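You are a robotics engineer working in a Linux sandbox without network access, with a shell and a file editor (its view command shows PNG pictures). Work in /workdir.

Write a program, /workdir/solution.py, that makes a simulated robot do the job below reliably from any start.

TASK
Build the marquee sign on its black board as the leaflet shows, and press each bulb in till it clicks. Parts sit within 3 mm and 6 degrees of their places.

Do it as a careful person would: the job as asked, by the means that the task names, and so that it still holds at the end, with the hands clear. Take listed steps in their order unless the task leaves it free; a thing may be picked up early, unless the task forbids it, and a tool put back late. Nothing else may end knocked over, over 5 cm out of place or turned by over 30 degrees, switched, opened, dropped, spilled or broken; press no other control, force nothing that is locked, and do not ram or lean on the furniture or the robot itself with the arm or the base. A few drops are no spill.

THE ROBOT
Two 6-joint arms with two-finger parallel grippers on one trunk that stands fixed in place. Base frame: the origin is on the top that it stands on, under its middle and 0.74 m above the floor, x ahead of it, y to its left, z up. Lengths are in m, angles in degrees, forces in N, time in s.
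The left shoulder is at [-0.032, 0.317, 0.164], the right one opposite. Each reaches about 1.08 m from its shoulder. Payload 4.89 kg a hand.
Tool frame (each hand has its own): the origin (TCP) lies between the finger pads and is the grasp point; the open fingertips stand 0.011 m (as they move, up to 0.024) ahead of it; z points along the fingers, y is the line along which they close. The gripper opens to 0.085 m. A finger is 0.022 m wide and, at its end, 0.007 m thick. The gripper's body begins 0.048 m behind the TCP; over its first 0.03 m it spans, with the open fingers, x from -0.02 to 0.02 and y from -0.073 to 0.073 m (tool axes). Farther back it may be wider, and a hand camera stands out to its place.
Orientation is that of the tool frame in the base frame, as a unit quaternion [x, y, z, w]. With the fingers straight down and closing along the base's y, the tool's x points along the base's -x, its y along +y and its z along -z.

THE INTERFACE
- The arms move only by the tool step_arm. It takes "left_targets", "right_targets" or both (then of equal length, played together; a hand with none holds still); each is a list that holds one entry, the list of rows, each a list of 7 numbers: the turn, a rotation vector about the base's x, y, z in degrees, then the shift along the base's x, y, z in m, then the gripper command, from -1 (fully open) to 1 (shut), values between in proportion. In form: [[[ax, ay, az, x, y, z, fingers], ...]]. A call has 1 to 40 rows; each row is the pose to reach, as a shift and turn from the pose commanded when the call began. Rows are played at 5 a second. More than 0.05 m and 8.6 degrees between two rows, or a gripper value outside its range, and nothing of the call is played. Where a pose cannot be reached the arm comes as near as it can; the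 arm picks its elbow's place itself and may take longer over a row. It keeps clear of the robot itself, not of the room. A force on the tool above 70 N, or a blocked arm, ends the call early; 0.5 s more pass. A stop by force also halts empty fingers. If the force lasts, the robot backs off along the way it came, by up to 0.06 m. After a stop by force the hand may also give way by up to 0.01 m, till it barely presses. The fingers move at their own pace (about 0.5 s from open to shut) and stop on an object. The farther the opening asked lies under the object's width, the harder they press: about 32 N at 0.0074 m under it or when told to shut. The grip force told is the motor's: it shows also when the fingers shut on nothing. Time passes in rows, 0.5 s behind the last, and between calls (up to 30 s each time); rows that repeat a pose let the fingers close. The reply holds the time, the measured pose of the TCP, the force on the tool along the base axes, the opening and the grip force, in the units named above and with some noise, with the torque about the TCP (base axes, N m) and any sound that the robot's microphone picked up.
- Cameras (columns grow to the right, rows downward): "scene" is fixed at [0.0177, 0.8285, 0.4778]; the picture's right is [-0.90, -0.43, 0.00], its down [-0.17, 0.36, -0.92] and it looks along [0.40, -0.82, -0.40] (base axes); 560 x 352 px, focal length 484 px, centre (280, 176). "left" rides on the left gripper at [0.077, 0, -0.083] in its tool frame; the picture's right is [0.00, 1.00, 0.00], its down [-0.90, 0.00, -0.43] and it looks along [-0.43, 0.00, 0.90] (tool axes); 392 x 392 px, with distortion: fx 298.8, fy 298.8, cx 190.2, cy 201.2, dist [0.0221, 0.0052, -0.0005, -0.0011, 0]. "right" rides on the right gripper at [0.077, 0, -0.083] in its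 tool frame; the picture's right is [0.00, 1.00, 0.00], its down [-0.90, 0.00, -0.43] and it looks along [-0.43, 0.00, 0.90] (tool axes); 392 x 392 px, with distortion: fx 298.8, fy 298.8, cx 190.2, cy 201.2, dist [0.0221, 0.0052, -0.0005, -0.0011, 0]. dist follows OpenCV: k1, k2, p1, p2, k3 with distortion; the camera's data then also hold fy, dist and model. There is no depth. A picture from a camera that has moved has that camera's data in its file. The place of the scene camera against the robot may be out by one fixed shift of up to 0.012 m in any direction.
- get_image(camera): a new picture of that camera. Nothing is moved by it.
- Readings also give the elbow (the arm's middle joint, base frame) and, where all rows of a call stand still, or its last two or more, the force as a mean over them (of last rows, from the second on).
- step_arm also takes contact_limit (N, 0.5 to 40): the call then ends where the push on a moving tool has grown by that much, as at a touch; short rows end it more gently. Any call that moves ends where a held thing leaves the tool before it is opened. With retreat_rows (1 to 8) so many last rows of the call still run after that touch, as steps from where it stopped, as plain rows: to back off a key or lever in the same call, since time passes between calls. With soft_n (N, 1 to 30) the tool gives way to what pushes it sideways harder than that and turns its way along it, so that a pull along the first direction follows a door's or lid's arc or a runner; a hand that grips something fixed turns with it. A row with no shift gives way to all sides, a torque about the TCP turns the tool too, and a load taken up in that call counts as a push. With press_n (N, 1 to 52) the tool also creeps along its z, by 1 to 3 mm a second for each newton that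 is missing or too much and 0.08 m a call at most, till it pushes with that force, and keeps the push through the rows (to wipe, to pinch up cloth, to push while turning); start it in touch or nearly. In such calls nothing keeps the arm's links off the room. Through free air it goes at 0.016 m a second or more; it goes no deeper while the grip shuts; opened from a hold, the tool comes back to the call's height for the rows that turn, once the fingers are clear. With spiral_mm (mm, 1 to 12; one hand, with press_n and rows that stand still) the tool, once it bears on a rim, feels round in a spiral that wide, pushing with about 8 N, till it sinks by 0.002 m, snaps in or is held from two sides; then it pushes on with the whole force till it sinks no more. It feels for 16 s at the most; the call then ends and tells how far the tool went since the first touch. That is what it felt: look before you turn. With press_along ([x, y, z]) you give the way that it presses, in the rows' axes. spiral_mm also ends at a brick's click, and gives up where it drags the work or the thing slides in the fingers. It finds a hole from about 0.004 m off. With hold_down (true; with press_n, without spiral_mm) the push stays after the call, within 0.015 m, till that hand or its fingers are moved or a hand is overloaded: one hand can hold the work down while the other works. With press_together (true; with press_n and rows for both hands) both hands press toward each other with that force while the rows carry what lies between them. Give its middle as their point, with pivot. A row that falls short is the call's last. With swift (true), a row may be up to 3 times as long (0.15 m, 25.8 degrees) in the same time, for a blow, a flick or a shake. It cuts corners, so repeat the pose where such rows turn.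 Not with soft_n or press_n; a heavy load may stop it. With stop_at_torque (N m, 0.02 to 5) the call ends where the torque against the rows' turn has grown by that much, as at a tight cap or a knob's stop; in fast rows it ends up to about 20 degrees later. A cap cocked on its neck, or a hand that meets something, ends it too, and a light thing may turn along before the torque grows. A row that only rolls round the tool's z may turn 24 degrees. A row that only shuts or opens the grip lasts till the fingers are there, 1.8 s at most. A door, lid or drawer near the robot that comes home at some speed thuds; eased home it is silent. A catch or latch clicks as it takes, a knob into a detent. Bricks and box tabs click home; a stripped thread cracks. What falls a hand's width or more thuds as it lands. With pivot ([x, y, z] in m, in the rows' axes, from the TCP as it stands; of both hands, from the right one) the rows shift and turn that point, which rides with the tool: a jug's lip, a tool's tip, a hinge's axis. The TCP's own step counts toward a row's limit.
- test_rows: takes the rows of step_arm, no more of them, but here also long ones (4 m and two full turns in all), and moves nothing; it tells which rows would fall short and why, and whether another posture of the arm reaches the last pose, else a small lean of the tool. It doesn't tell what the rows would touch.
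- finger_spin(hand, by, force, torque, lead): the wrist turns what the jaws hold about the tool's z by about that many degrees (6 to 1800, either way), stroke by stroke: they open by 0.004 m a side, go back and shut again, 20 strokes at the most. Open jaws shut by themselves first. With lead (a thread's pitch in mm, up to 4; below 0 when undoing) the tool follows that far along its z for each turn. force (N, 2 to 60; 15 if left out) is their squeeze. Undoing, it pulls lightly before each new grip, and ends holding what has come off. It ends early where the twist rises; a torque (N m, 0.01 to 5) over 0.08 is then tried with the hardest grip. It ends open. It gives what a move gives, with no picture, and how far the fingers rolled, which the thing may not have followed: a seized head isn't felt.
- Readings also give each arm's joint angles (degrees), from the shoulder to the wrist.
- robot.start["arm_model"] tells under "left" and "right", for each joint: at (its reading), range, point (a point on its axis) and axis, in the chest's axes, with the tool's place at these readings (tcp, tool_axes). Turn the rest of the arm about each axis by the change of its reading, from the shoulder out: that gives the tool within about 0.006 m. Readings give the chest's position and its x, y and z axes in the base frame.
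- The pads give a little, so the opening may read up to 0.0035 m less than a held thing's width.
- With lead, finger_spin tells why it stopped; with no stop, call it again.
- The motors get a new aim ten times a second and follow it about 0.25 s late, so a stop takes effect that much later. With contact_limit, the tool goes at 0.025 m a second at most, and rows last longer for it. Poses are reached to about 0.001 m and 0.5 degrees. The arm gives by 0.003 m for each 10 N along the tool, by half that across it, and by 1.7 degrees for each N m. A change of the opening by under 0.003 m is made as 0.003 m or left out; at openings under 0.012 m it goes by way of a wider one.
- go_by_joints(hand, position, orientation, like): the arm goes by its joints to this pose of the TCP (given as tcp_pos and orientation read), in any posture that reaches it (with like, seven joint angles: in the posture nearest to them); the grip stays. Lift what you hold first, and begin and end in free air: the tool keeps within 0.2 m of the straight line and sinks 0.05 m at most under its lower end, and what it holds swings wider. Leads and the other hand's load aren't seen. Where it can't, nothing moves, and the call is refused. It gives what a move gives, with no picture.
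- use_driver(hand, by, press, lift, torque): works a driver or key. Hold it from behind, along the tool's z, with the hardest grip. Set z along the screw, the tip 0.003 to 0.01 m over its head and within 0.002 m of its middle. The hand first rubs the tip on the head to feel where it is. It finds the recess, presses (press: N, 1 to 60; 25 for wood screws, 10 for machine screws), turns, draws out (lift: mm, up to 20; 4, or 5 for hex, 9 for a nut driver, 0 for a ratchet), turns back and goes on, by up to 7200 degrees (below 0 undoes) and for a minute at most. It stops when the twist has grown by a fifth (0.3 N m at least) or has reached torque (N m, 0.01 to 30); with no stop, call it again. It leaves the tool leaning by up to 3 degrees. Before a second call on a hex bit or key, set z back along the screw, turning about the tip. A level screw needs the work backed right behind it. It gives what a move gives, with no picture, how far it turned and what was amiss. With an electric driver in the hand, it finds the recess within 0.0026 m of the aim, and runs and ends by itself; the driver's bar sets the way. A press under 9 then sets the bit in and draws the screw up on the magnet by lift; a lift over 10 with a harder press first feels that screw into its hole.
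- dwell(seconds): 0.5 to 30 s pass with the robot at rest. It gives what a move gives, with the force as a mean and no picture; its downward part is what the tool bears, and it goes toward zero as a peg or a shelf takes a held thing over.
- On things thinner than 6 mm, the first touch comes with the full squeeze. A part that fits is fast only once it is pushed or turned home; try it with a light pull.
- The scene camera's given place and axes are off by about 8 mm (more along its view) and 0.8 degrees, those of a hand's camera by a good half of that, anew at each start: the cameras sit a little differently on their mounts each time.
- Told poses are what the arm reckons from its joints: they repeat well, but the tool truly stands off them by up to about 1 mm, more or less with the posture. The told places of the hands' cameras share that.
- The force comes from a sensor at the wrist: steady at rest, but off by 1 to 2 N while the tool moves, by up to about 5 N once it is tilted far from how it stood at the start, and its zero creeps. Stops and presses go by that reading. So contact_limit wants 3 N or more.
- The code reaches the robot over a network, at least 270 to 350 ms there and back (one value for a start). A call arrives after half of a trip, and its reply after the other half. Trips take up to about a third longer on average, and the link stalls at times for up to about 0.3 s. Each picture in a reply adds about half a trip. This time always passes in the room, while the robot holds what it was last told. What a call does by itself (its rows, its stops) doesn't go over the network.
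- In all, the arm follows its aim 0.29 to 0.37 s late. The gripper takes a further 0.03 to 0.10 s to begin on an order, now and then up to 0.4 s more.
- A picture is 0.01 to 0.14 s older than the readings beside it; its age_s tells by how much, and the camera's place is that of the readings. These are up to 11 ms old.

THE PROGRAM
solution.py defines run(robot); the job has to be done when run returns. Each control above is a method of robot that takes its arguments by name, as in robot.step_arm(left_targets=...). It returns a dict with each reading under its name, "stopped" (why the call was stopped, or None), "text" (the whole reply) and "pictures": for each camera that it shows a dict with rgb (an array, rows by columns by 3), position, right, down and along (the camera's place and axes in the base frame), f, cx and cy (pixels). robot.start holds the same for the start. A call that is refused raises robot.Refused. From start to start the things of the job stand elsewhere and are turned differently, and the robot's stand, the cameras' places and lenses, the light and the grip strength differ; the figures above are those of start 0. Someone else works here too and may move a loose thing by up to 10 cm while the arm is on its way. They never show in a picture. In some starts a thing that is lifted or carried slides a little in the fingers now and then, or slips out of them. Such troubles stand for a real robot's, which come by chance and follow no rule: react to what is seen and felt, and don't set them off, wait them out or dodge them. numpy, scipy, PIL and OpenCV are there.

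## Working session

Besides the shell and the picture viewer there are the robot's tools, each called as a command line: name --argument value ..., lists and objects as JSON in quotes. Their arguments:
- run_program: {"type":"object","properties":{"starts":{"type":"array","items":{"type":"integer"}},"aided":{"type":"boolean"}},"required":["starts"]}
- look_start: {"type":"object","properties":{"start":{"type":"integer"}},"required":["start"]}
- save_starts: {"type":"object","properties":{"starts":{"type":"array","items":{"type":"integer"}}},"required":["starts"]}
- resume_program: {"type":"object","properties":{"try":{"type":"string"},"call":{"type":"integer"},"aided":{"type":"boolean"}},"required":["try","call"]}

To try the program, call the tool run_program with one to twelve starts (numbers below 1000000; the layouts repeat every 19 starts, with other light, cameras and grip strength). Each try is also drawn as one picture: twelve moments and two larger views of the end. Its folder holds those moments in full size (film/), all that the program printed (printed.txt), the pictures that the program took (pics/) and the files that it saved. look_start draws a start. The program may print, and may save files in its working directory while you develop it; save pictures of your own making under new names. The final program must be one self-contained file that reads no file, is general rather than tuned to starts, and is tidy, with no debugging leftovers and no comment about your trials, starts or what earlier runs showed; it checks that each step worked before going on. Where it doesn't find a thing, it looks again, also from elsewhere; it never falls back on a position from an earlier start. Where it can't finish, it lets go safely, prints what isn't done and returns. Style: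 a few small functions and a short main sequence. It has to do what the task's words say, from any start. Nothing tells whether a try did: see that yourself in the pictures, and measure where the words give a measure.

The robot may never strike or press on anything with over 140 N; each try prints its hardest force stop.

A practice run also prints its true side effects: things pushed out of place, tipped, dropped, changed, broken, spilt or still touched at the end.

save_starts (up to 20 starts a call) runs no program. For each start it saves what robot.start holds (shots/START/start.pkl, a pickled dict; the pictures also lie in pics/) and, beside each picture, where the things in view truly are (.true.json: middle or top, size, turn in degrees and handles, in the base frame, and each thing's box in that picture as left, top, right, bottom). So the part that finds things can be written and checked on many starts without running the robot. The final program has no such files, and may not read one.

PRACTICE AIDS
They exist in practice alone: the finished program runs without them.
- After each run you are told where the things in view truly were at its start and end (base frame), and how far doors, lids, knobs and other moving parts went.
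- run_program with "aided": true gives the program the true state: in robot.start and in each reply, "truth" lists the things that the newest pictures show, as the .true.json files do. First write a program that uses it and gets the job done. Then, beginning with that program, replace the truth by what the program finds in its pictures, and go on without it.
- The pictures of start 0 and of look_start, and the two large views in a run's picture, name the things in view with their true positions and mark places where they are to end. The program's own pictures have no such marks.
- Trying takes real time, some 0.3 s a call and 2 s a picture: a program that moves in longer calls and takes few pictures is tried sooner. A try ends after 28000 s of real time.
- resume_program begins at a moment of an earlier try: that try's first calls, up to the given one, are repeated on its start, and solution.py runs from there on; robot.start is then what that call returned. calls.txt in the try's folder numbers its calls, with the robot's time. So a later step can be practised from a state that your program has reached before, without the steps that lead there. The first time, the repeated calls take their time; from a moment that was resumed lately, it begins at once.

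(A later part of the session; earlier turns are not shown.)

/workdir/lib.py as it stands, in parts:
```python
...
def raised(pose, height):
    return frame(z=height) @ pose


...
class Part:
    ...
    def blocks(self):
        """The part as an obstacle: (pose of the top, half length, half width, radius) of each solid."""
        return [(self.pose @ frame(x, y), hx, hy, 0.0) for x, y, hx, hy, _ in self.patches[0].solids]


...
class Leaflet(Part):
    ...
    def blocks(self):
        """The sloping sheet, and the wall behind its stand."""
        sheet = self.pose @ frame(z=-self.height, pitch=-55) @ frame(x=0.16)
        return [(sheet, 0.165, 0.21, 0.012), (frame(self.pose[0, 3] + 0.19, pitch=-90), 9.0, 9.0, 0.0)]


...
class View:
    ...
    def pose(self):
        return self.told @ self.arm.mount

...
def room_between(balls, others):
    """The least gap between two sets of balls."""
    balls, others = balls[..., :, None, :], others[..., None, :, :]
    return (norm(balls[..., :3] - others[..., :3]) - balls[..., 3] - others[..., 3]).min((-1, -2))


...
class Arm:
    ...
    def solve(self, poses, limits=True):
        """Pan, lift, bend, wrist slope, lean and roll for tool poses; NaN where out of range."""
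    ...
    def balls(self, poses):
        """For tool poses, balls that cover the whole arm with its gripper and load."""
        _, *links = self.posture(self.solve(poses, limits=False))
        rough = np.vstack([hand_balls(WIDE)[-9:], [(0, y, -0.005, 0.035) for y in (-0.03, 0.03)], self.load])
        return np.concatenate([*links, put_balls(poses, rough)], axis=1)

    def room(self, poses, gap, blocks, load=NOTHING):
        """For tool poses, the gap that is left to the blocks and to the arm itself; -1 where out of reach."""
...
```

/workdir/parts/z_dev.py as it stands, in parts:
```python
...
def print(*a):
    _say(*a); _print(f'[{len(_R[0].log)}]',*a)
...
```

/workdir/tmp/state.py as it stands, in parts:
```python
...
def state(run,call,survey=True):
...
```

```bash
cd /workdir; cat parts/c_arm.py parts/d_bench.py
```

```text
# ---------------------------------------------------------------- the arms

UPPER_ARM, FOREARM, SIDESTEP, WRIST, HAND = 0.425, 0.392, 0.134, 0.1, 0.242
CAMERA = frame(0.077, 0, -0.083, pitch=-25.5)       # in the tool frame, looking along its z
WIDE = 0.085
WAITING_PANS = (-25, -70, 0, 15, -115, -160)        # the arm waits at the first at which it is out of the way
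NOTHING = np.zeros((0, 4))


def fingertip(gap):
    """How far the fingertips stand ahead of the TCP."""
    return 0.024 - 0.057 + np.sqrt(0.057 ** 2 - (gap / 2 - 0.006) ** 2)


def finger_rings(gap):
    """Points round both fingers in the tool frame, ring by ring from the tips back to the knuckles."""
    rings = ((0, 0.011, 0.007), (0.006, 0.011, 0.007), (0.008, 0.011, 0.013), (0.016, 0.011, 0.013),
             (0.024, 0.011, 0.013), (0.032, 0.012, 0.015), (0.042, 0.014, 0.03), (0.06, 0.02, 0.069 - gap / 2))
    return np.array([[[(x, side * (gap / 2 + y), fingertip(gap) - back)
                       for x in np.linspace(-half, half, 5) for y in (0, thickness)]
                      for back, half, thickness in rings] for side in (-1, 1)])


def hand_balls(gap):
    """Balls (x, y, z, radius) in the tool frame that cover fingers, gripper body and camera."""
    fingers = finger_rings(gap).reshape(-1, 3)
    body = [(0, y, -0.068, 0.026) for y in np.linspace(-0.052, 0.052, 5)] + [
        (0, 0, -0.115, 0.046), (-0.038, 0, -0.1, 0.03), (0.05, 0, -0.113, 0.018), (0.081, 0, -0.099, 0.032)]
    return np.vstack([np.c_[fingers, np.zeros(len(fingers))], body])


def room_between(balls, others):
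    """The least gap between two sets of balls."""
    balls, others = balls[..., :, None, :], others[..., None, :, :]
    return (norm(balls[..., :3] - others[..., :3]) - balls[..., 3] - others[..., 3]).min((-1, -2))


def room_over(balls, blocks):
    """The least gap between balls and blocks that reach down from their tops."""
    room = np.full(balls.shape[:-2], 1.0)
    for pose, half_x, half_y, radius in blocks:
        local = (balls[..., :3] - pose[:3, 3]) @ pose[:3, :3]
        local[..., :2] = np.abs(local[..., :2]) - (half_x, half_y)
        room = np.minimum(room, (norm(np.maximum(local, 0)) - radius - balls[..., 3]).min(-1))
    return room


class Arm:
    """One arm: its readings, its kinematics with the elbow up, and its moves."""

    def __init__(self, robot, side):
        self.robot, self.side = robot, side
        self.mirror = np.array([1, 1 if side == "right" else -1, 1])
        self.base = np.add(robot.start["arm_model"][side]["point"][0], robot.start["chest position"])
        self.mount, self.cast = np.eye(4), None       # what its camera's place and colours are off by
        self.opening = WIDE                           # the gap that is asked of the fingers
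        self.thing, self.held = None, None            # what it holds, and that thing's pose in the tool frame
        self.clicked = False
        self.rests = list(self.posture(np.radians([(pan, -8, 100, 90, 0, 0) for pan in WAITING_PANS]))[0])
        self.read(robot.start)

    @property
    def load(self):
        return put_balls(self.held, self.thing.balls) if self.thing else NOTHING

    def above(self, pose):
        return self.pose[2, 3] - pose[2, 3]

    def read(self, reply):
        self.pose = frame(*reply[self.side + "_tcp_pos"])
        self.pose[:3, :3] = Rotation.from_quat(reply[self.side + "_orientation"]).as_matrix()
        self.gap = reply[self.side + "_finger_gap"]
        self.clicked |= any(sound in str(reply.get("heard")) for sound in ("snap", "click"))
        self.joints = self.solve(self.pose[None], limits=False)[0]

    def solve(self, poses, limits=True):
        """Pan, lift, bend, wrist slope, lean and roll for tool poses; NaN where out of range."""
        x, z = poses[:, :3, 0] * self.mirror, poses[:, :3, 2] * self.mirror
        wrist = (poses[:, :3, 3] - self.base) * self.mirror - HAND * z
        with np.errstate(invalid="ignore"):
            pan = np.arctan2(wrist[:, 1], wrist[:, 0]) - np.arcsin(SIDESTEP / norm(wrist[:, :2]))
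            pan = np.where(pan < -np.pi, pan + 2 * np.pi, pan)
            ahead = np.c_[np.cos(pan), np.sin(pan), 0 * pan]
            aside = np.cross(UP, ahead)
            link = unit(np.cross(z, aside))
            out, up = ((wrist - WRIST * link) * ahead).sum(1), wrist[:, 2] - WRIST * link[:, 2]
            bend = np.arccos((out ** 2 + up ** 2 - UPPER_ARM ** 2 - FOREARM ** 2) / (2 * UPPER_ARM * FOREARM))
        lift = np.arctan2(out, up) - np.arctan2(FOREARM * np.sin(bend), UPPER_ARM + FOREARM * np.cos(bend))
        joints = np.c_[pan, lift, bend, np.arctan2((link * ahead).sum(1), link[:, 2]), np.arcsin((z * aside).sum(1)),
                       np.arctan2((z * np.cross(x, link)).sum(1), -(link * x).sum(1))]
        if limits:
            inside = (np.degrees(joints) > (-167, -90, 20, -20, -62, -169)) & (
                np.degrees(joints) < (167, 105, 160, 170, 62, 169))
            joints[~inside.all(1)] = np.nan
        return joints

    def posture(self, joints):
        """For joint values, the tool poses and balls that cover the arm's foot, its middle and its wrist."""
        pan, lift, bend, slope, lean, roll = joints.T[:, :, None]
        ahead = np.c_[np.cos(pan), np.sin(pan), 0 * pan]
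        aside = np.cross(UP, ahead)
        elbow = UPPER_ARM * (np.sin(lift) * ahead + np.cos(lift) * UP)
        end = elbow + FOREARM * (np.sin(lift + bend) * ahead + np.cos(lift + bend) * UP)
        link = np.sin(slope) * ahead + np.cos(slope) * UP
        wrist = end + SIDESTEP * aside + WRIST * link
        z = np.cos(lean) * np.cross(aside, link) + np.sin(lean) * aside
        x = -np.cos(roll) * link - np.sin(roll) * np.cross(z, link)
        poses = np.tile(np.eye(4), (len(joints), 1, 1))
        poses[:, :3] = np.stack([x * self.mirror, np.cross(z * self.mirror, x * self.mirror), z * self.mirror,
                                 (wrist + HAND * z) * self.mirror + self.base], -1)

        def tubes(*links):
            return np.concatenate([np.dstack([np.linspace(a, b, count, axis=1) * self.mirror + self.base,
                                              np.full((len(joints), count), radius)])
                                   for a, b, radius, count in links], axis=1)

        foot = tubes((0 * ahead - 0.13 * UP, 0 * ahead + 0.02 * UP, 0.064, 5), (0.04 * aside, 0.158 * aside, 0.062, 4),
                     (0.138 * aside, elbow + 0.138 * aside, 0.053, 12))
        middle = tubes((elbow + 0.147 * aside, elbow + 0.02 * aside, 0.06, 4), (elbow, end, 0.046, 11))
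        hand = tubes((end - 0.013 * aside, end + SIDESTEP * aside, 0.043, 5), (wrist - 0.11 * link, wrist, 0.043, 4),
                     (wrist - 0.02 * z, wrist + 0.1 * z, 0.043, 4))
        return poses, foot, middle, hand

    def swing(self, start, goal):
        """Tool poses in small steps from one to another, with all joints turning evenly."""
        ends = self.solve(np.array([start, goal]), limits=False)
        fine, poses = self.posture(np.linspace(*ends, 200))[0], [start]
        for pose, following in zip(fine, fine[1:]) if np.isfinite(ends).all() else ():
            if not close_to(poses[-1], following, 0.04, 7.0):
                poses.append(pose)
        return np.array(poses + [goal])

    def balls(self, poses):
        """For tool poses, balls that cover the whole arm with its gripper and load."""
        _, *links = self.posture(self.solve(poses, limits=False))
        rough = np.vstack([hand_balls(WIDE)[-9:], [(0, y, -0.005, 0.035) for y in (-0.03, 0.03)], self.load])
        return np.concatenate([*links, put_balls(poses, rough)], axis=1)

    def room(self, poses, gap, blocks, load=NOTHING):
        """For tool poses, the gap that is left to the blocks and to the arm itself; -1 where out of reach."""
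        joints = self.solve(poses)
        room, fine = np.full(len(poses), -1.0), ~np.isnan(joints[:, 0])
        _, foot, middle, wrist = self.posture(joints[fine])
        hand = put_balls(poses[fine], np.vstack([hand_balls(gap), load]))
        rough = np.concatenate([hand[:, :160:7], hand[:, 160:]], axis=1)
        room[fine] = np.min([room_over(np.concatenate([hand, wrist, middle], 1), blocks),
                             room_between(wrist, foot) - 0.038,
                             room_between(rough, np.concatenate([foot, middle], 1)) - 0.025], axis=0)
        return room

    def follow(self, poses, opening=None, **options):
        """Go through tool poses, but no further once something stops the hand. Tells whether it did."""
        self.opening = self.opening if opening is None else opening
        fingers = float(np.clip(1 - 2 * self.opening / WIDE, -1, 1))
        for first in range(0, len(poses), 24):
            steps = [between(self.pose, pose) for pose in poses[first:first + 24]]
            rows = [[*map(float, turn), *map(float, shift), fingers] for shift, turn in steps]
            reply = self.robot.step_arm(**{self.side + "_targets": [rows + rows[-1:]]}, **options)
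            self.read(reply)
            if reply["stopped"]:
                return True
        return False

    def go(self, goal):
        return self.follow(line(self.pose, goal))

    def touch(self, via, goal, force):
        """Go slowly to the goal by way of another pose. Tells whether something stopped the hand."""
        way = [*line(self.pose, via, 0.004, 2.0), *line(via, goal, 0.0025)]
        return self.follow(way, contact_limit=force)

    def press(self, force, **options):
        self.follow([self.pose] * 8, press_n=force, press_along=[0, 0, -1], **options)

    def set_fingers(self, opening):
        self.follow([self.pose] * 3, opening)

    def check_hold(self):
        if self.gap < 0.003:
            raise Retry(f"the {self.thing.name} has slipped out of the fingers")


# ---------------------------------------------------------------- the bench: what is where, and how to get there

# The table, and the foot and the leaning pole of the robot's mast.
FIXED = [(frame(), 9.0, 9.0, 0.0), (frame(-0.03, 0, 0.1), 0.08, 0.03, 0.02), (frame(-0.17, 0, 0.75, 0, -15), 0, 0, 0.03)]
LOOKOUTS = [(0.38, 0.3), (0.4, 0.0), (0.38, -0.3), (0.22, 0.15), (0.22, -0.15), (0.55, 0.15), (0.55, -0.15),
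            (0.3, 0.5), (0.3, -0.5), (0.6, 0.45), (0.6, -0.45)]


class Bench:
    def __init__(self, robot):
        self.robot = robot
        self.arms = [Arm(robot, "left"), Arm(robot, "right")]
        self.active = self.arms[0]
        self.board, self.rack, self.leaflet = Board(), Rack(), Leaflet()
        self.letters = [Letter(colour) for colour in PLACES]
        self.bulbs = []           # those that are not in the sign yet
        self.mounted = []         # the letters on the board
        self.failed = []          # tool poses in which a grip has failed

    def other(self, arm):
        return self.arms[arm is self.arms[0]]

    def blocks(self, but=None):
        """Everything that is in the way; until the leaflet is found, all that is as low or as far as it."""
        if self.leaflet.pose is None:
            return FIXED + [(frame(z=0.28), 9.0, 9.0, 0.0), (frame(0.66, pitch=-90), 9.0, 9.0, 0.0)]
        blocks = FIXED + [(frame(*arm.base[:2]), 0.0, 0.0, 0.078) for arm in self.arms]
        for thing in (self.leaflet, self.board, self.rack, *self.letters, *self.bulbs):
            if thing.pose is not None and thing not in (but, self.arms[0].thing, self.arms[1].thing):
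                blocks += thing.blocks()
        bare = [post for post in range(len(POSTS)) if self.letters[post // 4] not in (but, *self.mounted)]
        blocks += [(self.board.pose @ frame(*POSTS[post]), 0.007, 0.007, 0.0) for post in bare]
        return blocks + [(self.board.seat(post), 0.0, 0.0, GLOBE) for post in self.board.filled]

    def route(self, arm, start, goal, waiting, below=0.0):
        """A free way up, across and down between two tool poses, or None.

        The other hand is at the waiting pose meanwhile. At the goal, the hand may go on to sink by below.
        """
        blocks, other = self.blocks(), self.other(arm)
        others = other.balls(waiting[None])[0]
        if start is goal or not room_between(arm.balls(np.array([goal, raised(goal, -below)])), others).min() > 0.025:
            return [] if start is goal else None
        for height in (0.0, 0.11, 0.15, 0.2, 0.26, 0.33, 0.4):
            across = arm.swing(*(raised(pose, max(height - pose[2, 3], 0)) for pose in (start, goal)))
            rooms = arm.room(across, max(arm.opening, arm.gap), blocks, arm.load)
            escape = rooms[0] - 0.004 + 0.004 * np.arange(len(rooms)) if rooms[0] < 0.012 and height > 0.1 else 1
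            if (rooms >= np.minimum(escape, 0.012)).all() and rooms[-1] >= 0.012:
                way = np.concatenate([line(start, across[0]), across[1:], line(across[-1], goal)])
                if room_between(arm.balls(way), others).min() > 0.025:
                    return way
        return None

    def ways(self, arm, goal, below=0.05):
        """Three ways or None: for an arm to make room, for the other to make room, and on to the goal."""
        other = self.other(arm)
        for detour, rest in itertools.product((arm.pose, arm.rests[0]), (other.pose, *other.rests)):
            legs = ((arm, detour, goal, rest, below), (other, other.pose, rest, detour),
                    (arm, arm.pose, detour, other.pose))
            ways = list(itertools.takewhile(lambda way: way is not None, (self.route(*leg) for leg in legs)))
            if len(ways) == 3:
                return ways[::-1]
        return None

    def travel(self, arm, goal, opening=None, below=0.05):
        ways = self.ways(arm, goal, below)
        if ways is None:
            raise Retry("there is no free way")
        self.active = arm
        stopped = arm.follow(ways[0]) or self.other(arm).follow(ways[1]) or arm.follow(ways[2], opening)
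        if stopped or not close_to(arm.pose, goal, 0.005, 3):
            raise Retry("the hand did not get there")

    def effort(self, arm, tools):
        """How awkward tool poses are for an arm: by its joints' travel, its stretch and a change of arms."""
        stretch = np.abs(norm(tools[:, :2, 3] - arm.base[:2]) - 0.4)
        return np.abs(arm.solve(tools) - arm.joints).max(1) + 5 * stretch + 1.5 * (arm is not self.active)

    def look(self, arm):
        other = self.other(arm)
        body = np.vstack([other.balls(other.pose[None])[0], arm.posture(arm.joints[None])[1][0]])
        return View(self.robot.get_image(camera=arm.side)["pictures"][arm.side], arm).without(body)

    def look_at(self, point, distance, arms=None, lean=0, yaw=None):
        """Look at a point from above, with the empty hand that gets there most easily."""
        options, blocks = [], self.blocks()
        turns = [(y, p) for y in range(0, 360, 20) for p in (lean, lean + 12, lean - 12, lean + 25)]
        cameras = np.array([frame(*point, y, -p) @ DOWN @ frame(z=-distance) for y, p in turns])
        tools = cameras @ inverse(CAMERA)
        sights = put_balls(cameras, np.array([(0, 0, z, 0.02) for z in np.linspace(0.05, distance, 8)]))
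        for arm in arms or [arm for arm in self.arms if not arm.thing]:
            foot = arm.posture(arm.solve(tools))[1]
            free = (arm.room(tools, WIDE, blocks) > 0.015) & (room_between(sights, foot) > 0)
            for (y, p), tool, effort in zip(np.array(turns)[free], tools[free], self.effort(arm, tools[free])):
                wish = 0 if yaw is None else abs((y - yaw + 180) % 360 - 180) / 10
                options.append((wish + abs(p - lean) / 8 + effort, arm, tool))
        for _, arm, tool in sorted(options, key=lambda option: option[0])[:4]:
            try:
                self.travel(arm, tool, WIDE, below=distance / 3)
                return self.look(arm)
            except Retry:
                continue
        raise Retry("there is no place to look from")

    def views_of(self, spots, distance, yaw=None):
        """One after the other, views of those spots of the table that can be looked at."""
        for spot in spots:
            with contextlib.suppress(Retry):
                yield self.look_at(np.array([*spot, 0.02]), distance, yaw=yaw)

    def lookouts(self, distance, near=None):
        """Views of the whole table, beginning near a point."""
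        if near is None:
            return self.views_of(LOOKOUTS, distance, yaw=0)
        return self.views_of([near[:2], *sorted(LOOKOUTS, key=lambda spot: norm(spot - near[:2]))], distance)

    def find(self, part, views=()):
        """Find a part in the views given, else from more and more places. What may be it gets a look of its own."""
        more = self.lookouts(0.42, None if part.pose is None else part.pose[:3, 3])
        for views in itertools.chain([views] if views else [], ([view] for view in more)):
            pose = recognise(part, views)
            if pose is None:
                score, rough = locate(part, views)
                closer = self.views_of([rough[:2, 3]] if score > 0.15 else [], 0.36)
                pose = next((recognise(part, [view]) for view in closer), None)
            if pose is not None:
                return self.place(part, pose)
        raise GiveUp(f"the {part.name} is not to be found")

    def place(self, part, pose):
        """Note where a part is. The letters on the board go with it."""
        if part in (self.board, self.rack):
            pose = flattened(pose, part.height)
        for letter in self.mounted if part is self.board else ():
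            letter.pose = pose @ inverse(part.pose) @ letter.pose
        part.pose = pose

    def track(self, part, view):
        """Bring a part up to date with a view. Tells whether it is still there; if not, it is found anew."""
        match = fit(part, part.pose, [view])
        if match.count > 60 and match.share < 0.55:
            self.find(part)
            return False
        if match.count > 60:
            self.place(part, match.pose)
        return True

    def inspect(self, part, distance, arms=None):
        """A close view of a part, which is brought up to date with it."""
        for _ in range(3):
            view = self.look_at(part.pose[:3, 3], distance, arms)
            if self.track(part, view):
                return view
        raise Retry(f"the {part.name} does not show well enough")

    def level(self, point):
        """The height of what a bulb would lie on there."""
        def on(part):
            return part.patches[0].distance(put(inverse(part.pose), point[None]))[0] < 0
        return max([0.0] + [part.pose[2, 3] for part in (self.board, self.rack, *self.letters) if on(part)])

    def spot_bulbs(self, view):
        """Bring the list of bulbs up to date with what a view shows."""
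        seen = standing_bulbs(view, self.rack.pose)
        upright = [bulb.pose for bulb in seen] + [self.board.seat(post) for post in self.board.filled]
        collars = view.project(np.array([pose[:3, 3] - 0.015 * UP for pose in upright] + [10 * UP]))
        for pixel in collar_spots(view):
            point = view.on_level(pixel, PLATE + 0.011)
            if norm(collars - pixel).min() / view.focal[0] * norm(point - view.pose[:3, 3]) > 0.016:
                share, bulb = lying_bulb(view, view.on_level(pixel, self.level(point) + LOW - 0.002))
                if share > 0.55 and all(norm(bulb.pose[:3, 3] - b.pose[:3, 3]) > 0.018 for b in seen):
                    seen.append(bulb)
        for old in self.bulbs:
            same = any(norm(bulb.pose[:3, 3] - old.pose[:3, 3]) < 0.018 for bulb in seen)
            _, share, count = fit(old, old.pose, [view], reaches=(3, 2))
            if not same and (count < 45 or share > 0.35):
                seen.append(old)
        self.bulbs = seen


def calibrate(bench, arm):
    """Find how a hand's camera really sits on its mount, from views of the board from several sides."""
    board, facing = bench.board, bearing(bench.board.pose[:3, 3] - arm.base)
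    sightings = []
    for end, turn, lean, distance in ((0.05, 0, 0, 0.34), (0, 80, 20, 0.29), (-0.05, 0, 35, 0.29),
                                      (0, -80, 20, 0.29), (-0.05, -40, 5, 0.34)):
        view = bench.look_at((board.pose @ frame(end))[:3, 3], distance, [arm], lean, facing + turn)
        pose = recognise(board, [view], play=np.array([0.01, 0.01, 0.01, 0.02, 0.02, 0.05]))
        if pose is not None:
            sightings = [s for s in sightings if close_to(pose, s[1], 0.035, 4)] + [(view, pose)]
        if len(sightings) == 4:
            break
    if len(sightings) < 3:
        raise Retry("the board did not show well enough")
    start = flattened(sightings[-1][1], BOARD)
    shown = [POSTS[view.shows(put(pose, POSTS))] for view, pose in sightings]

    def misses(x):
        mount, place = offset(x[:6]), start @ offset([*x[6:8], 0, 0, 0, x[8]])
        return np.concatenate([x[:6] / 0.02] + [
            (view.project(put(place, posts), view.told @ mount) - view.project(put(pose, posts))).ravel()
            for (view, pose), posts in zip(sightings, shown)])

    best = least_squares(misses, np.zeros(9), x_scale=0.01, loss="soft_l1", f_scale=0.5)
    if np.std(best.fun) > 1.0:
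        raise Retry("the views of the board disagree")
    arm.mount, board.pose = offset(best.x[:6]), start @ offset([*best.x[6:8], 0, 0, 0, best.x[8]])


def survey(bench):
    """Find the leaflet and the board, set both cameras right, then find the letters, the rack and the bulbs."""
    for arm in bench.arms:
        arm.go(raised(arm.pose, 0.37 - arm.pose[2, 3]))
    views = list(itertools.islice(bench.lookouts(0.46), 3))
    for part in (bench.board, bench.leaflet):
        bench.find(part, views)
    for arm in (bench.active, bench.other(bench.active)):
        attempt(bench, calibrate, arm, lambda bench: bench.find(bench.board))
    for part in (bench.leaflet, bench.rack, *bench.letters):
        bench.find(part, views)
    for view in views:
        bench.spot_bulbs(view)


def attempt(bench, step, subject, recovery):
    """Do a step; after a failure, recover and do it again."""
    for failures in range(8):
        try:
            if failures:
                recovery(bench)
            return step(bench, subject)
        except (Retry, bench.robot.Refused) as trouble:
            print(f"Trouble: {trouble}.")
    raise GiveUp("one step failed again and again")
```

```bash
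cd /workdir; cat parts/e_job.py parts/z_dev.py; cat tmp/state.py tmp/ed.py
```

```text
# ---------------------------------------------------------------- grips

Plan = namedtuple("Plan", "ease arm thing grip width spare")      # the grip is the tool's pose in the thing's frame


def pinches(frames, width, reach, aside=0.0):
    """Grips that point down the frames' z and close along their y, with the tips that far past their origins."""
    return np.array(frames) @ DOWN @ frame(aside, 0, reach - fingertip(width)), width


def letter_grips(letter):
    """An O is taken by a side wall, the B by its middle bar."""
    if letter.round:
        return [pinches([frame(x, yaw=yaw) for x in (-0.03375, 0.03375) for yaw in (90, -90)], 0.029, 0.011)]
    return [pinches([frame(yaw=yaw) for yaw in (0, 180)], 0.025, 0.011)]


def slanted_grips(upright):
    """Grips on the globe from which the hand's camera sees the stem, so that the bulb can go into a post."""
    yaws = range(0, 360, 20) if upright else [0]
    return [pinches([frame(yaw=yaw, pitch=-35) for yaw in yaws], 2 * GLOBE, 0.007, 0.003)]


def overhead_grips():
    """Grips from above on a lying bulb, in four kinds: on the globe, square on other parts, askew, and leaning."""
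    kinds = [{}, {}, {}, {}]
    for yaw, aside in itertools.product(range(0, 180, 12), np.arange(-0.036, 0.037, 0.004)):
        pads = frame(yaw=yaw) @ frame(aside)
        points = put(inverse(pads), Bulb.outline)[:, :2]
        inner, outer = (points[np.abs(points[:, 0]) < half] for half in (0.008, 0.012))
        if len(inner) > 20 and np.ptp(outer[:, 1]) < np.ptp(inner[:, 1]) + 0.0005:
            near, far = (inner[np.abs(inner[:, 1] - end(inner[:, 1])) < 0.0003].mean(0) for end in (min, max))
            skew, width = np.abs(far - near)
            centred = frame(pitch=-LYING) @ pads @ frame(y=(near[1] + far[1]) / 2)
            frames = [(2 if skew > 0.1 * width else int(abs(width - 2 * GLOBE) > 0.001), centred)]
            if 0.02 < width < 0.033 and abs(near[0] + far[0]) < 0.006:
                frames += [(3, centred @ frame(pitch=lean) @ frame(z=0.004)) for lean in (-40, -25, 25, 40)]
            for kind, pose in frames if skew < 0.5 * width else ():
                kinds[kind].setdefault(round(width, 3), []).extend([pose, pose @ frame(yaw=180)])
    return [[pinches(frames, width, 0.008) for width, frames in kind.items()] for kind in kinds]


def ease(bench, arm, thing, tools, width, spare):
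    """How easily a hand gets into and out of tool poses round a thing; 0 where it cannot."""
    blocks = bench.blocks(but=thing)
    rooms = np.array([arm.room(tools, width, blocks)] + [arm.room(tools @ frame(z=-back), width + spare, blocks)
                                                         for back in (0, 0.007, 0.014, 0.025, 0.045)])
    failures = np.array([sum(close_to(tool, failed, 0.008, 20) for failed in bench.failed) for tool in tools])
    eases = (np.minimum(rooms, spare / 2).mean(0) - 1e-4 * bench.effort(arm, tools)) * 0.6 ** failures
    return np.where(rooms.min(0) > 0.0012, eases, 0)


def plan_grip(bench, thing, grips, homes=()):
    """The easiest way to take a thing that also lets it be put at one of its homes, or None."""
    plans = []
    for arm, (poses, width), spare in itertools.product(bench.arms, grips, (0.012, 0.006)):
        eases = ease(bench, arm, thing, thing.pose @ poses, width, spare)
        if len(homes):
            eases = np.minimum(eases, np.max([ease(bench, arm, thing, home @ poses, width, spare)
                                              for home in homes], axis=0))
        plans += [Plan(value, arm, thing, pose, width, spare) for value, pose in zip(eases, poses) if value > 0]
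    misses = dict.fromkeys(bench.arms, 0)
    for plan in sorted(plans, key=lambda plan: -plan.ease):
        if misses[plan.arm] < 6 and bench.ways(plan.arm, thing.pose @ plan.grip @ frame(z=-0.045)):
            return plan
        misses[plan.arm] += 1
    return None


def plan_bulb(bench, bulbs):
    """The bulb to take next and how: if possible in a slanted grip, else from above, to lay it down elsewhere."""
    bulbs = sorted(bulbs, key=lambda bulb: -bulb.pose[2, 3])
    choices = [(bulb, slanted_grips(bulb.upright)) for bulb in bulbs] + [
        (bulb, grips) for grips in overhead_grips() for bulb in bulbs if not bulb.upright]
    plans = []
    for plan in filter(None, (plan_grip(bench, bulb, grips) for bulb, grips in choices)):
        plans.append(plan)
        if plan.ease > 0.0035:
            break
    return max(plans, key=lambda plan: plan.ease, default=None)


# ---------------------------------------------------------------- taking, bringing and letting go

def take(bench, plan, view):
    """Take a thing that a view has just shown, after a second look from close by."""
    _, arm, thing, grip, width, spare = plan
    bench.failed.append(thing.pose @ grip)
    if view.arm is not arm:
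        view = bench.look_at(thing.pose[:3, 3], 0.22, [arm])
    bench.travel(arm, thing.pose @ grip @ frame(z=-0.045), width + spare)
    match = refit(thing, thing.pose, [view, bench.look(arm)], thing.play, (6, 4, 3, 2))
    if match.share < 0.45:
        raise Retry(f"the {thing.name} is no longer where it was")
    thing.pose, goal = match.pose, match.pose @ grip
    arm.touch(goal @ frame(z=-0.032), goal, 5)
    if close_to(arm.pose, goal, 0.003, 3):
        arm.set_fingers(0.0)
    if arm.opening or not -0.0045 < arm.gap - width < 0.003:
        arm.set_fingers(width + spare)
        arm.go(goal @ frame(z=-0.045))
        raise Retry(f"the fingers did not get hold of the {thing.name}")
    arm.thing, arm.held = thing, inverse(arm.pose) @ thing.pose
    arm.go(raised(arm.pose, 0.03))
    arm.check_hold()
    bench.failed.pop()


def easiest(bench, arm, places, bonus=0.0):
    """Of several places for what a hand holds, the one where it is easiest to let go."""
    tools = places @ inverse(arm.held)
    eases = ease(bench, arm, arm.thing, tools, arm.gap, 0.01)
    for best in np.argsort(-(eases + bonus)):
        if eases[best] > 0 and bench.ways(arm, raised(tools[best], 0.05)):
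            return places[best]
    raise Retry(f"there is no room to put the {arm.thing.name}")


def bring(bench, arm, homes, clear):
    """Bring what a hand holds over a home on the board, by what its camera shows of both.

    It ends that far above the home. Gives the tool's pose with the thing at home.
    """
    home = inverse(bench.board.pose) @ easiest(bench, arm, bench.board.pose @ homes)
    bench.travel(arm, raised(bench.board.pose @ home @ inverse(arm.held), 0.05))
    for _ in range(3):
        arm.check_hold()
        view = bench.look(arm)
        held = refit(arm.thing, arm.pose @ arm.held, [view], arm.thing.slip, (16, 10, 6, 3, 2))
        hiding = [put_balls(held.pose, arm.thing.balls)] + [put_balls(bench.board.seat(post), Bulb.balls[:2])
                                                            for post in bench.board.filled]
        board = fit(bench.board, bench.board.pose, [view.without(np.vstack(hiding))],
                    np.array([0.002, 0.002, 0.002, 0.005, 0.005, 0.01]), (6, 4, 3, 2))
        if held.share < 0.4:
            raise Retry(f"the {arm.thing.name} does not show in the hand as it should")
        if board.count > 40 and board.share < 0.3:
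            raise Retry("the board is no longer where it was")
        if board.count > 100 and board.share > 0.6:
            bench.place(bench.board, board.pose)
        arm.held = inverse(arm.pose) @ held.pose
        goal = board.pose @ home @ inverse(arm.held)
        if close_to(arm.pose, raised(goal, clear), 0.004, 4):
            break
        if arm.touch(raised(goal, clear + 0.015), raised(goal, clear), 6):
            raise Retry("the hand met something over the board")
    return goal


def let_go(arm):
    arm.set_fingers(arm.gap + 0.01)
    arm.thing.pose, arm.thing = arm.pose @ arm.held, None
    arm.go(arm.pose @ frame(z=-0.035))


def free_places(bench, bulb):
    """Places to lay a bulb on and beside the rack, and how easily a slanted grip takes it from there."""
    spots = [(x, y, LOW) for x in (-0.058, 0, 0.058) for y in (-0.029, 0.029)] + [
        (x, y, LOW - PLATE) for x in (-0.17, 0, 0.17) for y in (-0.14, 0, 0.14) if x or y]
    places = bench.rack.pose @ np.array([frame(*spot, yaw, LYING) for spot in spots for yaw in range(0, 360, 30)])
    places = places[room_over(put_balls(places, Bulb.balls), bench.blocks(but=bulb)) > -0.002]
    (grip, width), = slanted_grips(upright=False)
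    eases = np.max([ease(bench, arm, bulb, places @ grip, width, 0.012) for arm in bench.arms], axis=0)
    return places, eases + 0.001 * (places[:, 2, 3] > PLATE)


def lay_down(bench, arm):
    """Lay a letter back where it was taken, or a bulb where there is room round it."""
    thing = arm.thing
    places = free_places(bench, thing) if isinstance(thing, Bulb) else [thing.pose[None]]
    goal = easiest(bench, arm, *places) @ inverse(arm.held)
    bench.travel(arm, raised(goal, 0.05))
    arm.touch(raised(goal, 0.02), raised(goal, -0.003), 4)
    let_go(arm)
    if isinstance(thing, Bulb):
        bench.bulbs[bench.bulbs.index(thing)] = Bulb(thing.pose)


def empty_hands(bench):
    """Lay down what a hand still holds. What it has lost is taken to lie below it."""
    for arm in bench.arms:
        if arm.thing and arm.gap > 0.003:
            arm.go(raised(arm.pose, 0.03))
            lay_down(bench, arm)
        elif arm.thing:
            arm.thing.pose, arm.thing = flattened(arm.pose @ arm.held, 0.03), None


def recover(bench):
    empty_hands(bench)
    for part in (bench.board, bench.rack):
        bench.spot_bulbs(bench.inspect(part, 0.33))


# ---------------------------------------------------------------- the job

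def sits(bench, letter):
    """Whether a letter lies flat on the board at its place, by a new look."""
    bench.track(bench.board, bench.inspect(letter, 0.24))
    return any(close_to(letter.pose, bench.board.pose @ home, 0.003, 4) for home in letter.homes)


def set_letter(bench, letter):
    view = bench.inspect(letter, 0.2)
    plan = plan_grip(bench, letter, letter_grips(letter), bench.board.pose @ letter.homes)
    if plan is None:
        raise Retry(f"no hand can take the {letter.name}")
    take(bench, plan, view)
    arm = plan.arm
    goal = bring(bench, arm, letter.homes, POST + 0.007)
    arm.touch(raised(goal, POST + 0.004), raised(goal, -0.002), 8)
    if arm.above(goal) > 0.001:
        arm.press(12, soft_n=3)
    if arm.above(goal) > POST - 0.004:
        arm.press(12, spiral_mm=4)
    arm.check_hold()
    if arm.above(goal) > 0.006:
        raise Retry(f"the {letter.name} did not go over its posts")
    let_go(arm)
    if not sits(bench, letter):
        raise Retry(f"the {letter.name} does not sit right")
    bench.mounted.append(letter)


def fetch_bulb(bench):
    """Take a bulb in a slanted grip. Gives the arm that holds it."""
    search = bench.lookouts(0.3, bench.rack.pose[:3, 3])
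    for _ in range(2 * len(LOOKOUTS)):
        plan = plan_bulb(bench, bench.bulbs)
        spot = plan.thing.pose[:3, 3] if plan else np.inf
        view = bench.look_at(spot, 0.22) if plan else next(search, None)
        if view is None:
            break
        if not bench.track(bench.rack, view):
            continue
        bench.spot_bulbs(view)
        plan = plan_bulb(bench, [bulb for bulb in bench.bulbs if norm(bulb.pose[:3, 3] - spot) < 0.03])
        if plan:
            take(bench, plan, view)
            arm, ahead = plan.arm, plan.grip[:3, 2]
            arm.thing.upright, arm.held = False, arm.held @ frame(yaw=bearing(ahead))
            if ahead[2] < -0.7:
                return arm
            lay_down(bench, arm)
    raise Retry("no bulb is to be found where a hand can take it")


def enter_bore(arm, goal):
    """Set the stem into its post. If it bears on the rim, try along the line of sight, which the picture tells least."""
    clear = STEM - COLLAR + 0.004
    sight = unit((goal @ arm.held - goal @ CAMERA)[:3, 3] * (1, 1, 0))
    for miss in (0, 0.003, -0.003, 0.0055, -0.0055):
        aim = frame(*miss * sight) @ goal
        arm.touch(raised(aim, clear), raised(aim, 0.004), 4)
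        arm.press(12)
        arm.check_hold()
        if arm.above(goal) < 0.007:
            return
        arm.go(raised(aim, clear))
    raise Retry("the stem did not find its post")


def push_on_globe(bench, arm, post):
    """Press a bulb that stands in its post home with the shut fingertips. Tells whether it is home."""
    tools, _ = pinches([bench.board.seat(post) @ frame(yaw=yaw) for yaw in range(0, 360, 30)], 0.0, -GLOBE)
    goal = tools[ease(bench, arm, None, raised(tools, 0.01), 0.0, 0.01).argmax()]
    bench.travel(arm, raised(goal, 0.04), 0.0)
    arm.touch(raised(goal, 0.015), raised(goal, -0.003), 4)
    arm.press(30)
    home = arm.clicked or abs(arm.above(goal)) < 0.0025
    arm.go(raised(goal, 0.04))
    return home


def set_bulb(bench, post):
    arm = fetch_bulb(bench)
    homes = np.array([frame(*POSTS[post] + COLLAR * UP, yaw) for yaw in range(0, 360, 15)])
    goal = bring(bench, arm, homes, STEM - COLLAR + 0.007)
    arm.clicked = False
    enter_bore(arm, goal)
    for force in (19, 26):
        if not arm.clicked and arm.above(goal) > -0.002:
            arm.press(force)
    bench.bulbs.remove(arm.thing)
    let_go(arm)
    if not (arm.clicked or push_on_globe(bench, arm, post)):
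        raise Retry("the bulb did not click")
    bench.board.filled.append(post)


def withdraw(bench):
    """Set down what is still held and take both hands up and away."""
    with contextlib.suppress(Retry):
        empty_hands(bench)
    for arm in (bench.active, bench.other(bench.active)):
        if arm.thing:
            arm.touch(arm.pose, raised(arm.pose, -arm.pose[2, 3]), 4)
            let_go(arm)
        with contextlib.suppress(Retry):
            bench.travel(arm, arm.rests[0], WIDE)


def run(robot):
    bench = Bench(robot)
    try:
        survey(bench)
        for letter in bench.letters:
            attempt(bench, set_letter, letter, recover)
        for post in range(len(POSTS)):
            attempt(bench, set_bulb, post, recover)
        print("The sign is built.")
    except GiveUp as trouble:
        letters, bulbs = len(bench.letters) - len(bench.mounted), len(POSTS) - len(bench.board.filled)
        print(f"Not done, as {trouble}: {letters} letters and {bulbs} bulbs are left.")
    withdraw(bench)


# ---- development wrapper
import pickle, time, traceback, sys
np.set_printoptions(precision=4,suppress=True,linewidth=160)
_L=[]; _R=[None]
def _say(*a):
    _L.append(f'[{len(_R[0].log)}] '+' '.join(str(x) for x in a))
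def _p(p): return f'{p[:3,3]} {Rotation.from_matrix(p[:3,:3]).as_euler("ZYX",degrees=True).round(1)}'
class _Rec:
    def __init__(s, robot):
        s._r=robot; s.start=robot.start; s.Refused=robot.Refused; s.log=[]; s.fits=[]
    def __getattr__(s, name):
        def f(**kw):
            rep=getattr(s._r,name)(**kw); s.log.append((name,kw,rep))
            st=str(rep.get('stopped') or '')
            if rep.get('heard') or (st and 'as much as was asked' not in st): _say('   stop:',st[:110],'| heard',rep.get('heard'))
            if 'short by' in rep.get('text',''): _say('   SHORT',[l for l in rep['text'].split('\n') if 'short by' in l][0][-110:])
            return rep
        return f
def _wrap(name,desc):
    g=globals(); f=g[name]
    def w(*a,**k):
        _say(name,desc(*a,**k)); return f(*a,**k)
    g[name]=w
_wrap('take',lambda b,p,v:f'{p.thing.name} {p.arm.side} ease {p.ease:.4f} w {p.width:.4f} sp {p.spare} at {_p(p.thing.pose)} known {len(b.bulbs)}')
_wrap('set_bulb',lambda b,p:p); _wrap('lay_down',lambda b,a:a.side); _wrap('recover',lambda b:''); _wrap('let_go',lambda a:f'{_p(a.pose@a.held)} gap {a.gap}')
_wrap('push_on_globe',lambda b,a,p:p)
_press=Arm.press
def _pr(s,force,**o):
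    z=s.pose[2,3]; _press(s,force,**o); g=sys._getframe(1).f_locals.get('goal')
    _say(f'   press {force} {o or ""} from {(z-g[2,3])*1000:.1f} to {s.above(g)*1000:.1f} lateral {((s.pose-g)[:2,3]*1000).round(1)} gap {s.gap} clicked {s.clicked}')
Arm.press=_pr
_survey=survey
def survey(b):
    _survey(b); _say('survey bulbs',len(b.bulbs),'upright',sum(u.upright for u in b.bulbs))
    pickle.dump(dict(parts=[p.pose for p in (b.board,b.rack,b.leaflet,*b.letters)],bulbs=[u.pose for u in b.bulbs]),open('survey.pkl','wb'))
_fit=fit
def fit(thing,start,views,play=None,reaches=(8,5,3,2,2)):
    m=_fit(thing,start,views,play,reaches); who=traceback.extract_stack(limit=2)[0].name
    return _note(who,thing,start,m)
_refit=refit
def refit(thing,start,views,play,reaches):
    return _note(traceback.extract_stack(limit=2)[0].name,thing,start,_refit(thing,start,views,play,reaches))
def _note(who,thing,start,m):
    if who in ('take','bring','track','check_sign','seated'):
        s,t=between(start,m.pose); _say(f'   {who} {thing.name} share {m.share:.2f} n {m.count} moved {(s*1000).round(1)} {t.round(1)}')
        _R[0].fits.append((len(_R[0].log),who,thing.name,start,m.pose,m.share,m.count))
    return m
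_find=Bench.find
def _f(s,part,views=()):
    _find(s,part,views); _say('find',part.name,_p(part.pose))
Bench.find=_f
_cal=calibrate
def calibrate(b,a):
    _cal(b,a); _say('cal',a.side,_p(a.mount),'board',_p(b.board.pose)); _R[0].fits.append((len(_R[0].log),'cal',a.side,a.mount))
_print=print
def print(*a):
    _say(*a); _print(f'[{len(_R[0].log)}]',*a)
_run=run
def run(robot):
    r=_R[0]=_Rec(robot); t=time.process_time()
    try: _run(r)
    except Exception: _L.append(traceback.format_exc()); _print(traceback.format_exc()[-500:])
    finally:
        pickle.dump((r.start,r.log),open('log.pkl','wb')); pickle.dump(r.fits,open('fits.pkl','wb')); open('trace.txt','w').write('\n'.join(_L)+'\n')
        _print('cpu',round(time.process_time()-t),'calls',len(r.log),'pics',sum(l[0]=='get_image' for l in r.log))
from rl import *
from job import *
def state(run,call,survey=True):
    st,log=load(run)
    class R: pass
    r=R(); r.start=st; b=Bench(r)
    for n,kw,rep in log[:call]:
        if 'left_tcp_pos' in rep:
            for a in b.arms: a.read(rep)
    if survey:
        S=pickle.load(open(glob.glob(f'/workdir/runs/{run}*')[0]+'/survey.pkl','rb'))
        for p,q in zip((b.board,b.rack,b.leaflet,*b.letters),S['parts']): p.pose=q
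        b.bulbs=[Bulb(p) for p in S['bulbs']]
    return b
def sub(p,*pairs):
    p='/workdir/parts/'+p; s=open(p).read()
    for a,b in pairs:
        assert s.count(a)==1,(p,a,s.count(a))
        s=s.replace(a,b)
    open(p,'w').write(s)
```

```bash
cd /workdir; ls runs; tail -40 runs/013_start24/trace.txt | cut -c1-200; cd tmp; cat > dbg1.py <<'E'
from state import *
import time
b=state('013_start24',102)
np.set_printoptions(precision=3,suppress=True,linewidth=160)
for a in b.arms: print(a.side,a.pose[:3,3],np.degrees(a.joints))
L,R=b.arms
for l,in zip(b.letters): l.pose=b.board.pose@l.homes[0]
b.mounted=list(b.letters)
print('between',room_between(R.balls(R.pose[None]),L.balls(L.pose[None])[0]))
for h in (0,0.11,0.15,0.2,0.26,0.33,0.4):
    p=raised(R.pose,max(h-R.pose[2,3],0))
    print(h,R.room(p[None],R.gap,b.blocks()),np.degrees(R.solve(p[None],limits=False)),room_between(R.balls(p[None]),L.balls(L.pose[None])[0]))
E
python3 dbg1.py
```

```text
002_start3
003_start11
004_start11
005_start0
005_start5
006_start0
007_start0
008_start0
008_start11
009_start11
010_start11
011_start24
011_start29
012_start29
013_start24
013_start29
[69]    track board share 0.99 n 529 moved [0.2 0.2 0.4] [ 0.1 -0.   0. ]
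[71]    track green letter share 0.96 n 191 moved [0.6 0.1 2.1] [-1.4  0.9  0.1]
[71] take green letter left ease 0.0058 w 0.0290 sp 0.012 at [0.4427 0.513  0.0248] [61.  10.3 -1. ] known 8
[74]    take green letter share 0.91 n 161 moved [-0.1  0.1  0.6] [-0.2  0.1 -0. ]
[79]    bring green letter share 0.85 n 95 moved [-0.7  0.3  0.1] [ 0.1 -0.5  0. ]
[79]    bring board share 0.85 n 33 moved [ 0.4 -0.9 -0.7] [ 0. -0. -0.]
[81]    bring green letter share 0.87 n 96 moved [0.2 0.3 0.1] [-0.   0.3 -0. ]
[81]    bring board share 0.70 n 33 moved [ 0.3 -0.6 -0.8] [ 0. -0.  0.]
[82] let_go [0.1637 0.1239 0.0338] [-16.3   0.3   0. ] gap 0.0289
[86]    track green letter share 0.99 n 191 moved [-1.1 -0.6 -0.9] [ 0.6 -0.3 -0.2]
[86]    track board share 1.00 n 348 moved [-0.2 -0.2 -0.1] [0.  0.  0.2]
[86] set_bulb 0
[88]    track rack share 1.00 n 117 moved [ 0.   0.2 -0.4] [-0. -0. -0.]
[88] take bulb right ease 0.0053 w 0.0256 sp 0.012 at [ 0.2636 -0.2914  0.0359] [-0.1  0.   0. ] known 8
[90]    take bulb share 0.74 n 63 moved [ 0.1  0.3 -0.6] [-0.  0. -0.]
[95]    bring bulb share 0.79 n 55 moved [0.3 0.2 0. ] [-0.6  0.2  0. ]
[95]    bring board share 0.75 n 175 moved [0.2 0.7 0.1] [ 0.1  0.  -0.2]
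[97]    bring bulb share 0.85 n 54 moved [-0.3 -0.1  0.2] [ 0.5 -0.2  0. ]
[97]    bring board share 0.72 n 156 moved [ 0.4 -0.2 -0.3] [ 0.1 -0.1 -0. ]
[99]    press 12  from 10.2 to 4.0 lateral [-0.   0.3] gap 0.0247 clicked False
[100]    stop:  | heard snap
[100]    press 19  from 4.0 to -0.6 lateral [-0.   0.3] gap 0.0247 clicked True
[100] let_go [0.3937 0.0083 0.0544] [-16.6  -1.    0.3] gap 0.0247
[102] set_bulb 1
[102] Trouble: no bulb is to be found where a hand can take it.
[102] recover 
[102] Trouble: there is no place to look from.
[102] recover 
[102] Trouble: there is no place to look from.
[102] recover 
[102] Trouble: there is no place to look from.
[102] recover 
[102] Trouble: there is no place to look from.
[102] recover 
[102] Trouble: there is no place to look from.
[102] recover 
[102] Trouble: there is no place to look from.
[102] recover 
[102] Trouble: there is no place to look from.
[102] Not done, as one step failed again and again: 0 letters and 11 bulbs are left.
left [0.17  0.157 0.166] [ 10.738 -51.685 148.124  89.761  25.431  90.644]
right [0.362 0.017 0.087] [ 55.157  19.285 121.409  77.104 -33.218  67.828]
between [0.011]
0 [0.027] [[ 55.157  19.285 121.409  77.104 -33.218  67.828]] [0.011]
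0.11 [0.042] [[ 55.157  16.553 120.396  77.104 -33.218  67.828]] [0.017]
0.15 [0.042] [[ 55.157  12.281 118.173  77.104 -33.218  67.828]] [0.036]
0.2 [0.042] [[ 55.157   7.811 114.604  77.104 -33.218  67.828]] [0.059]
0.26 [0.042] [[ 55.157   3.756 109.243  77.104 -33.218  67.828]] [0.045]
0.33 [0.042] [[ 55.157   0.781 101.597  77.104 -33.218  67.828]] [0.068]
0.4 [0.042] [[ 55.157  -0.413  92.469  77.104 -33.218  67.828]] [0.117]
```

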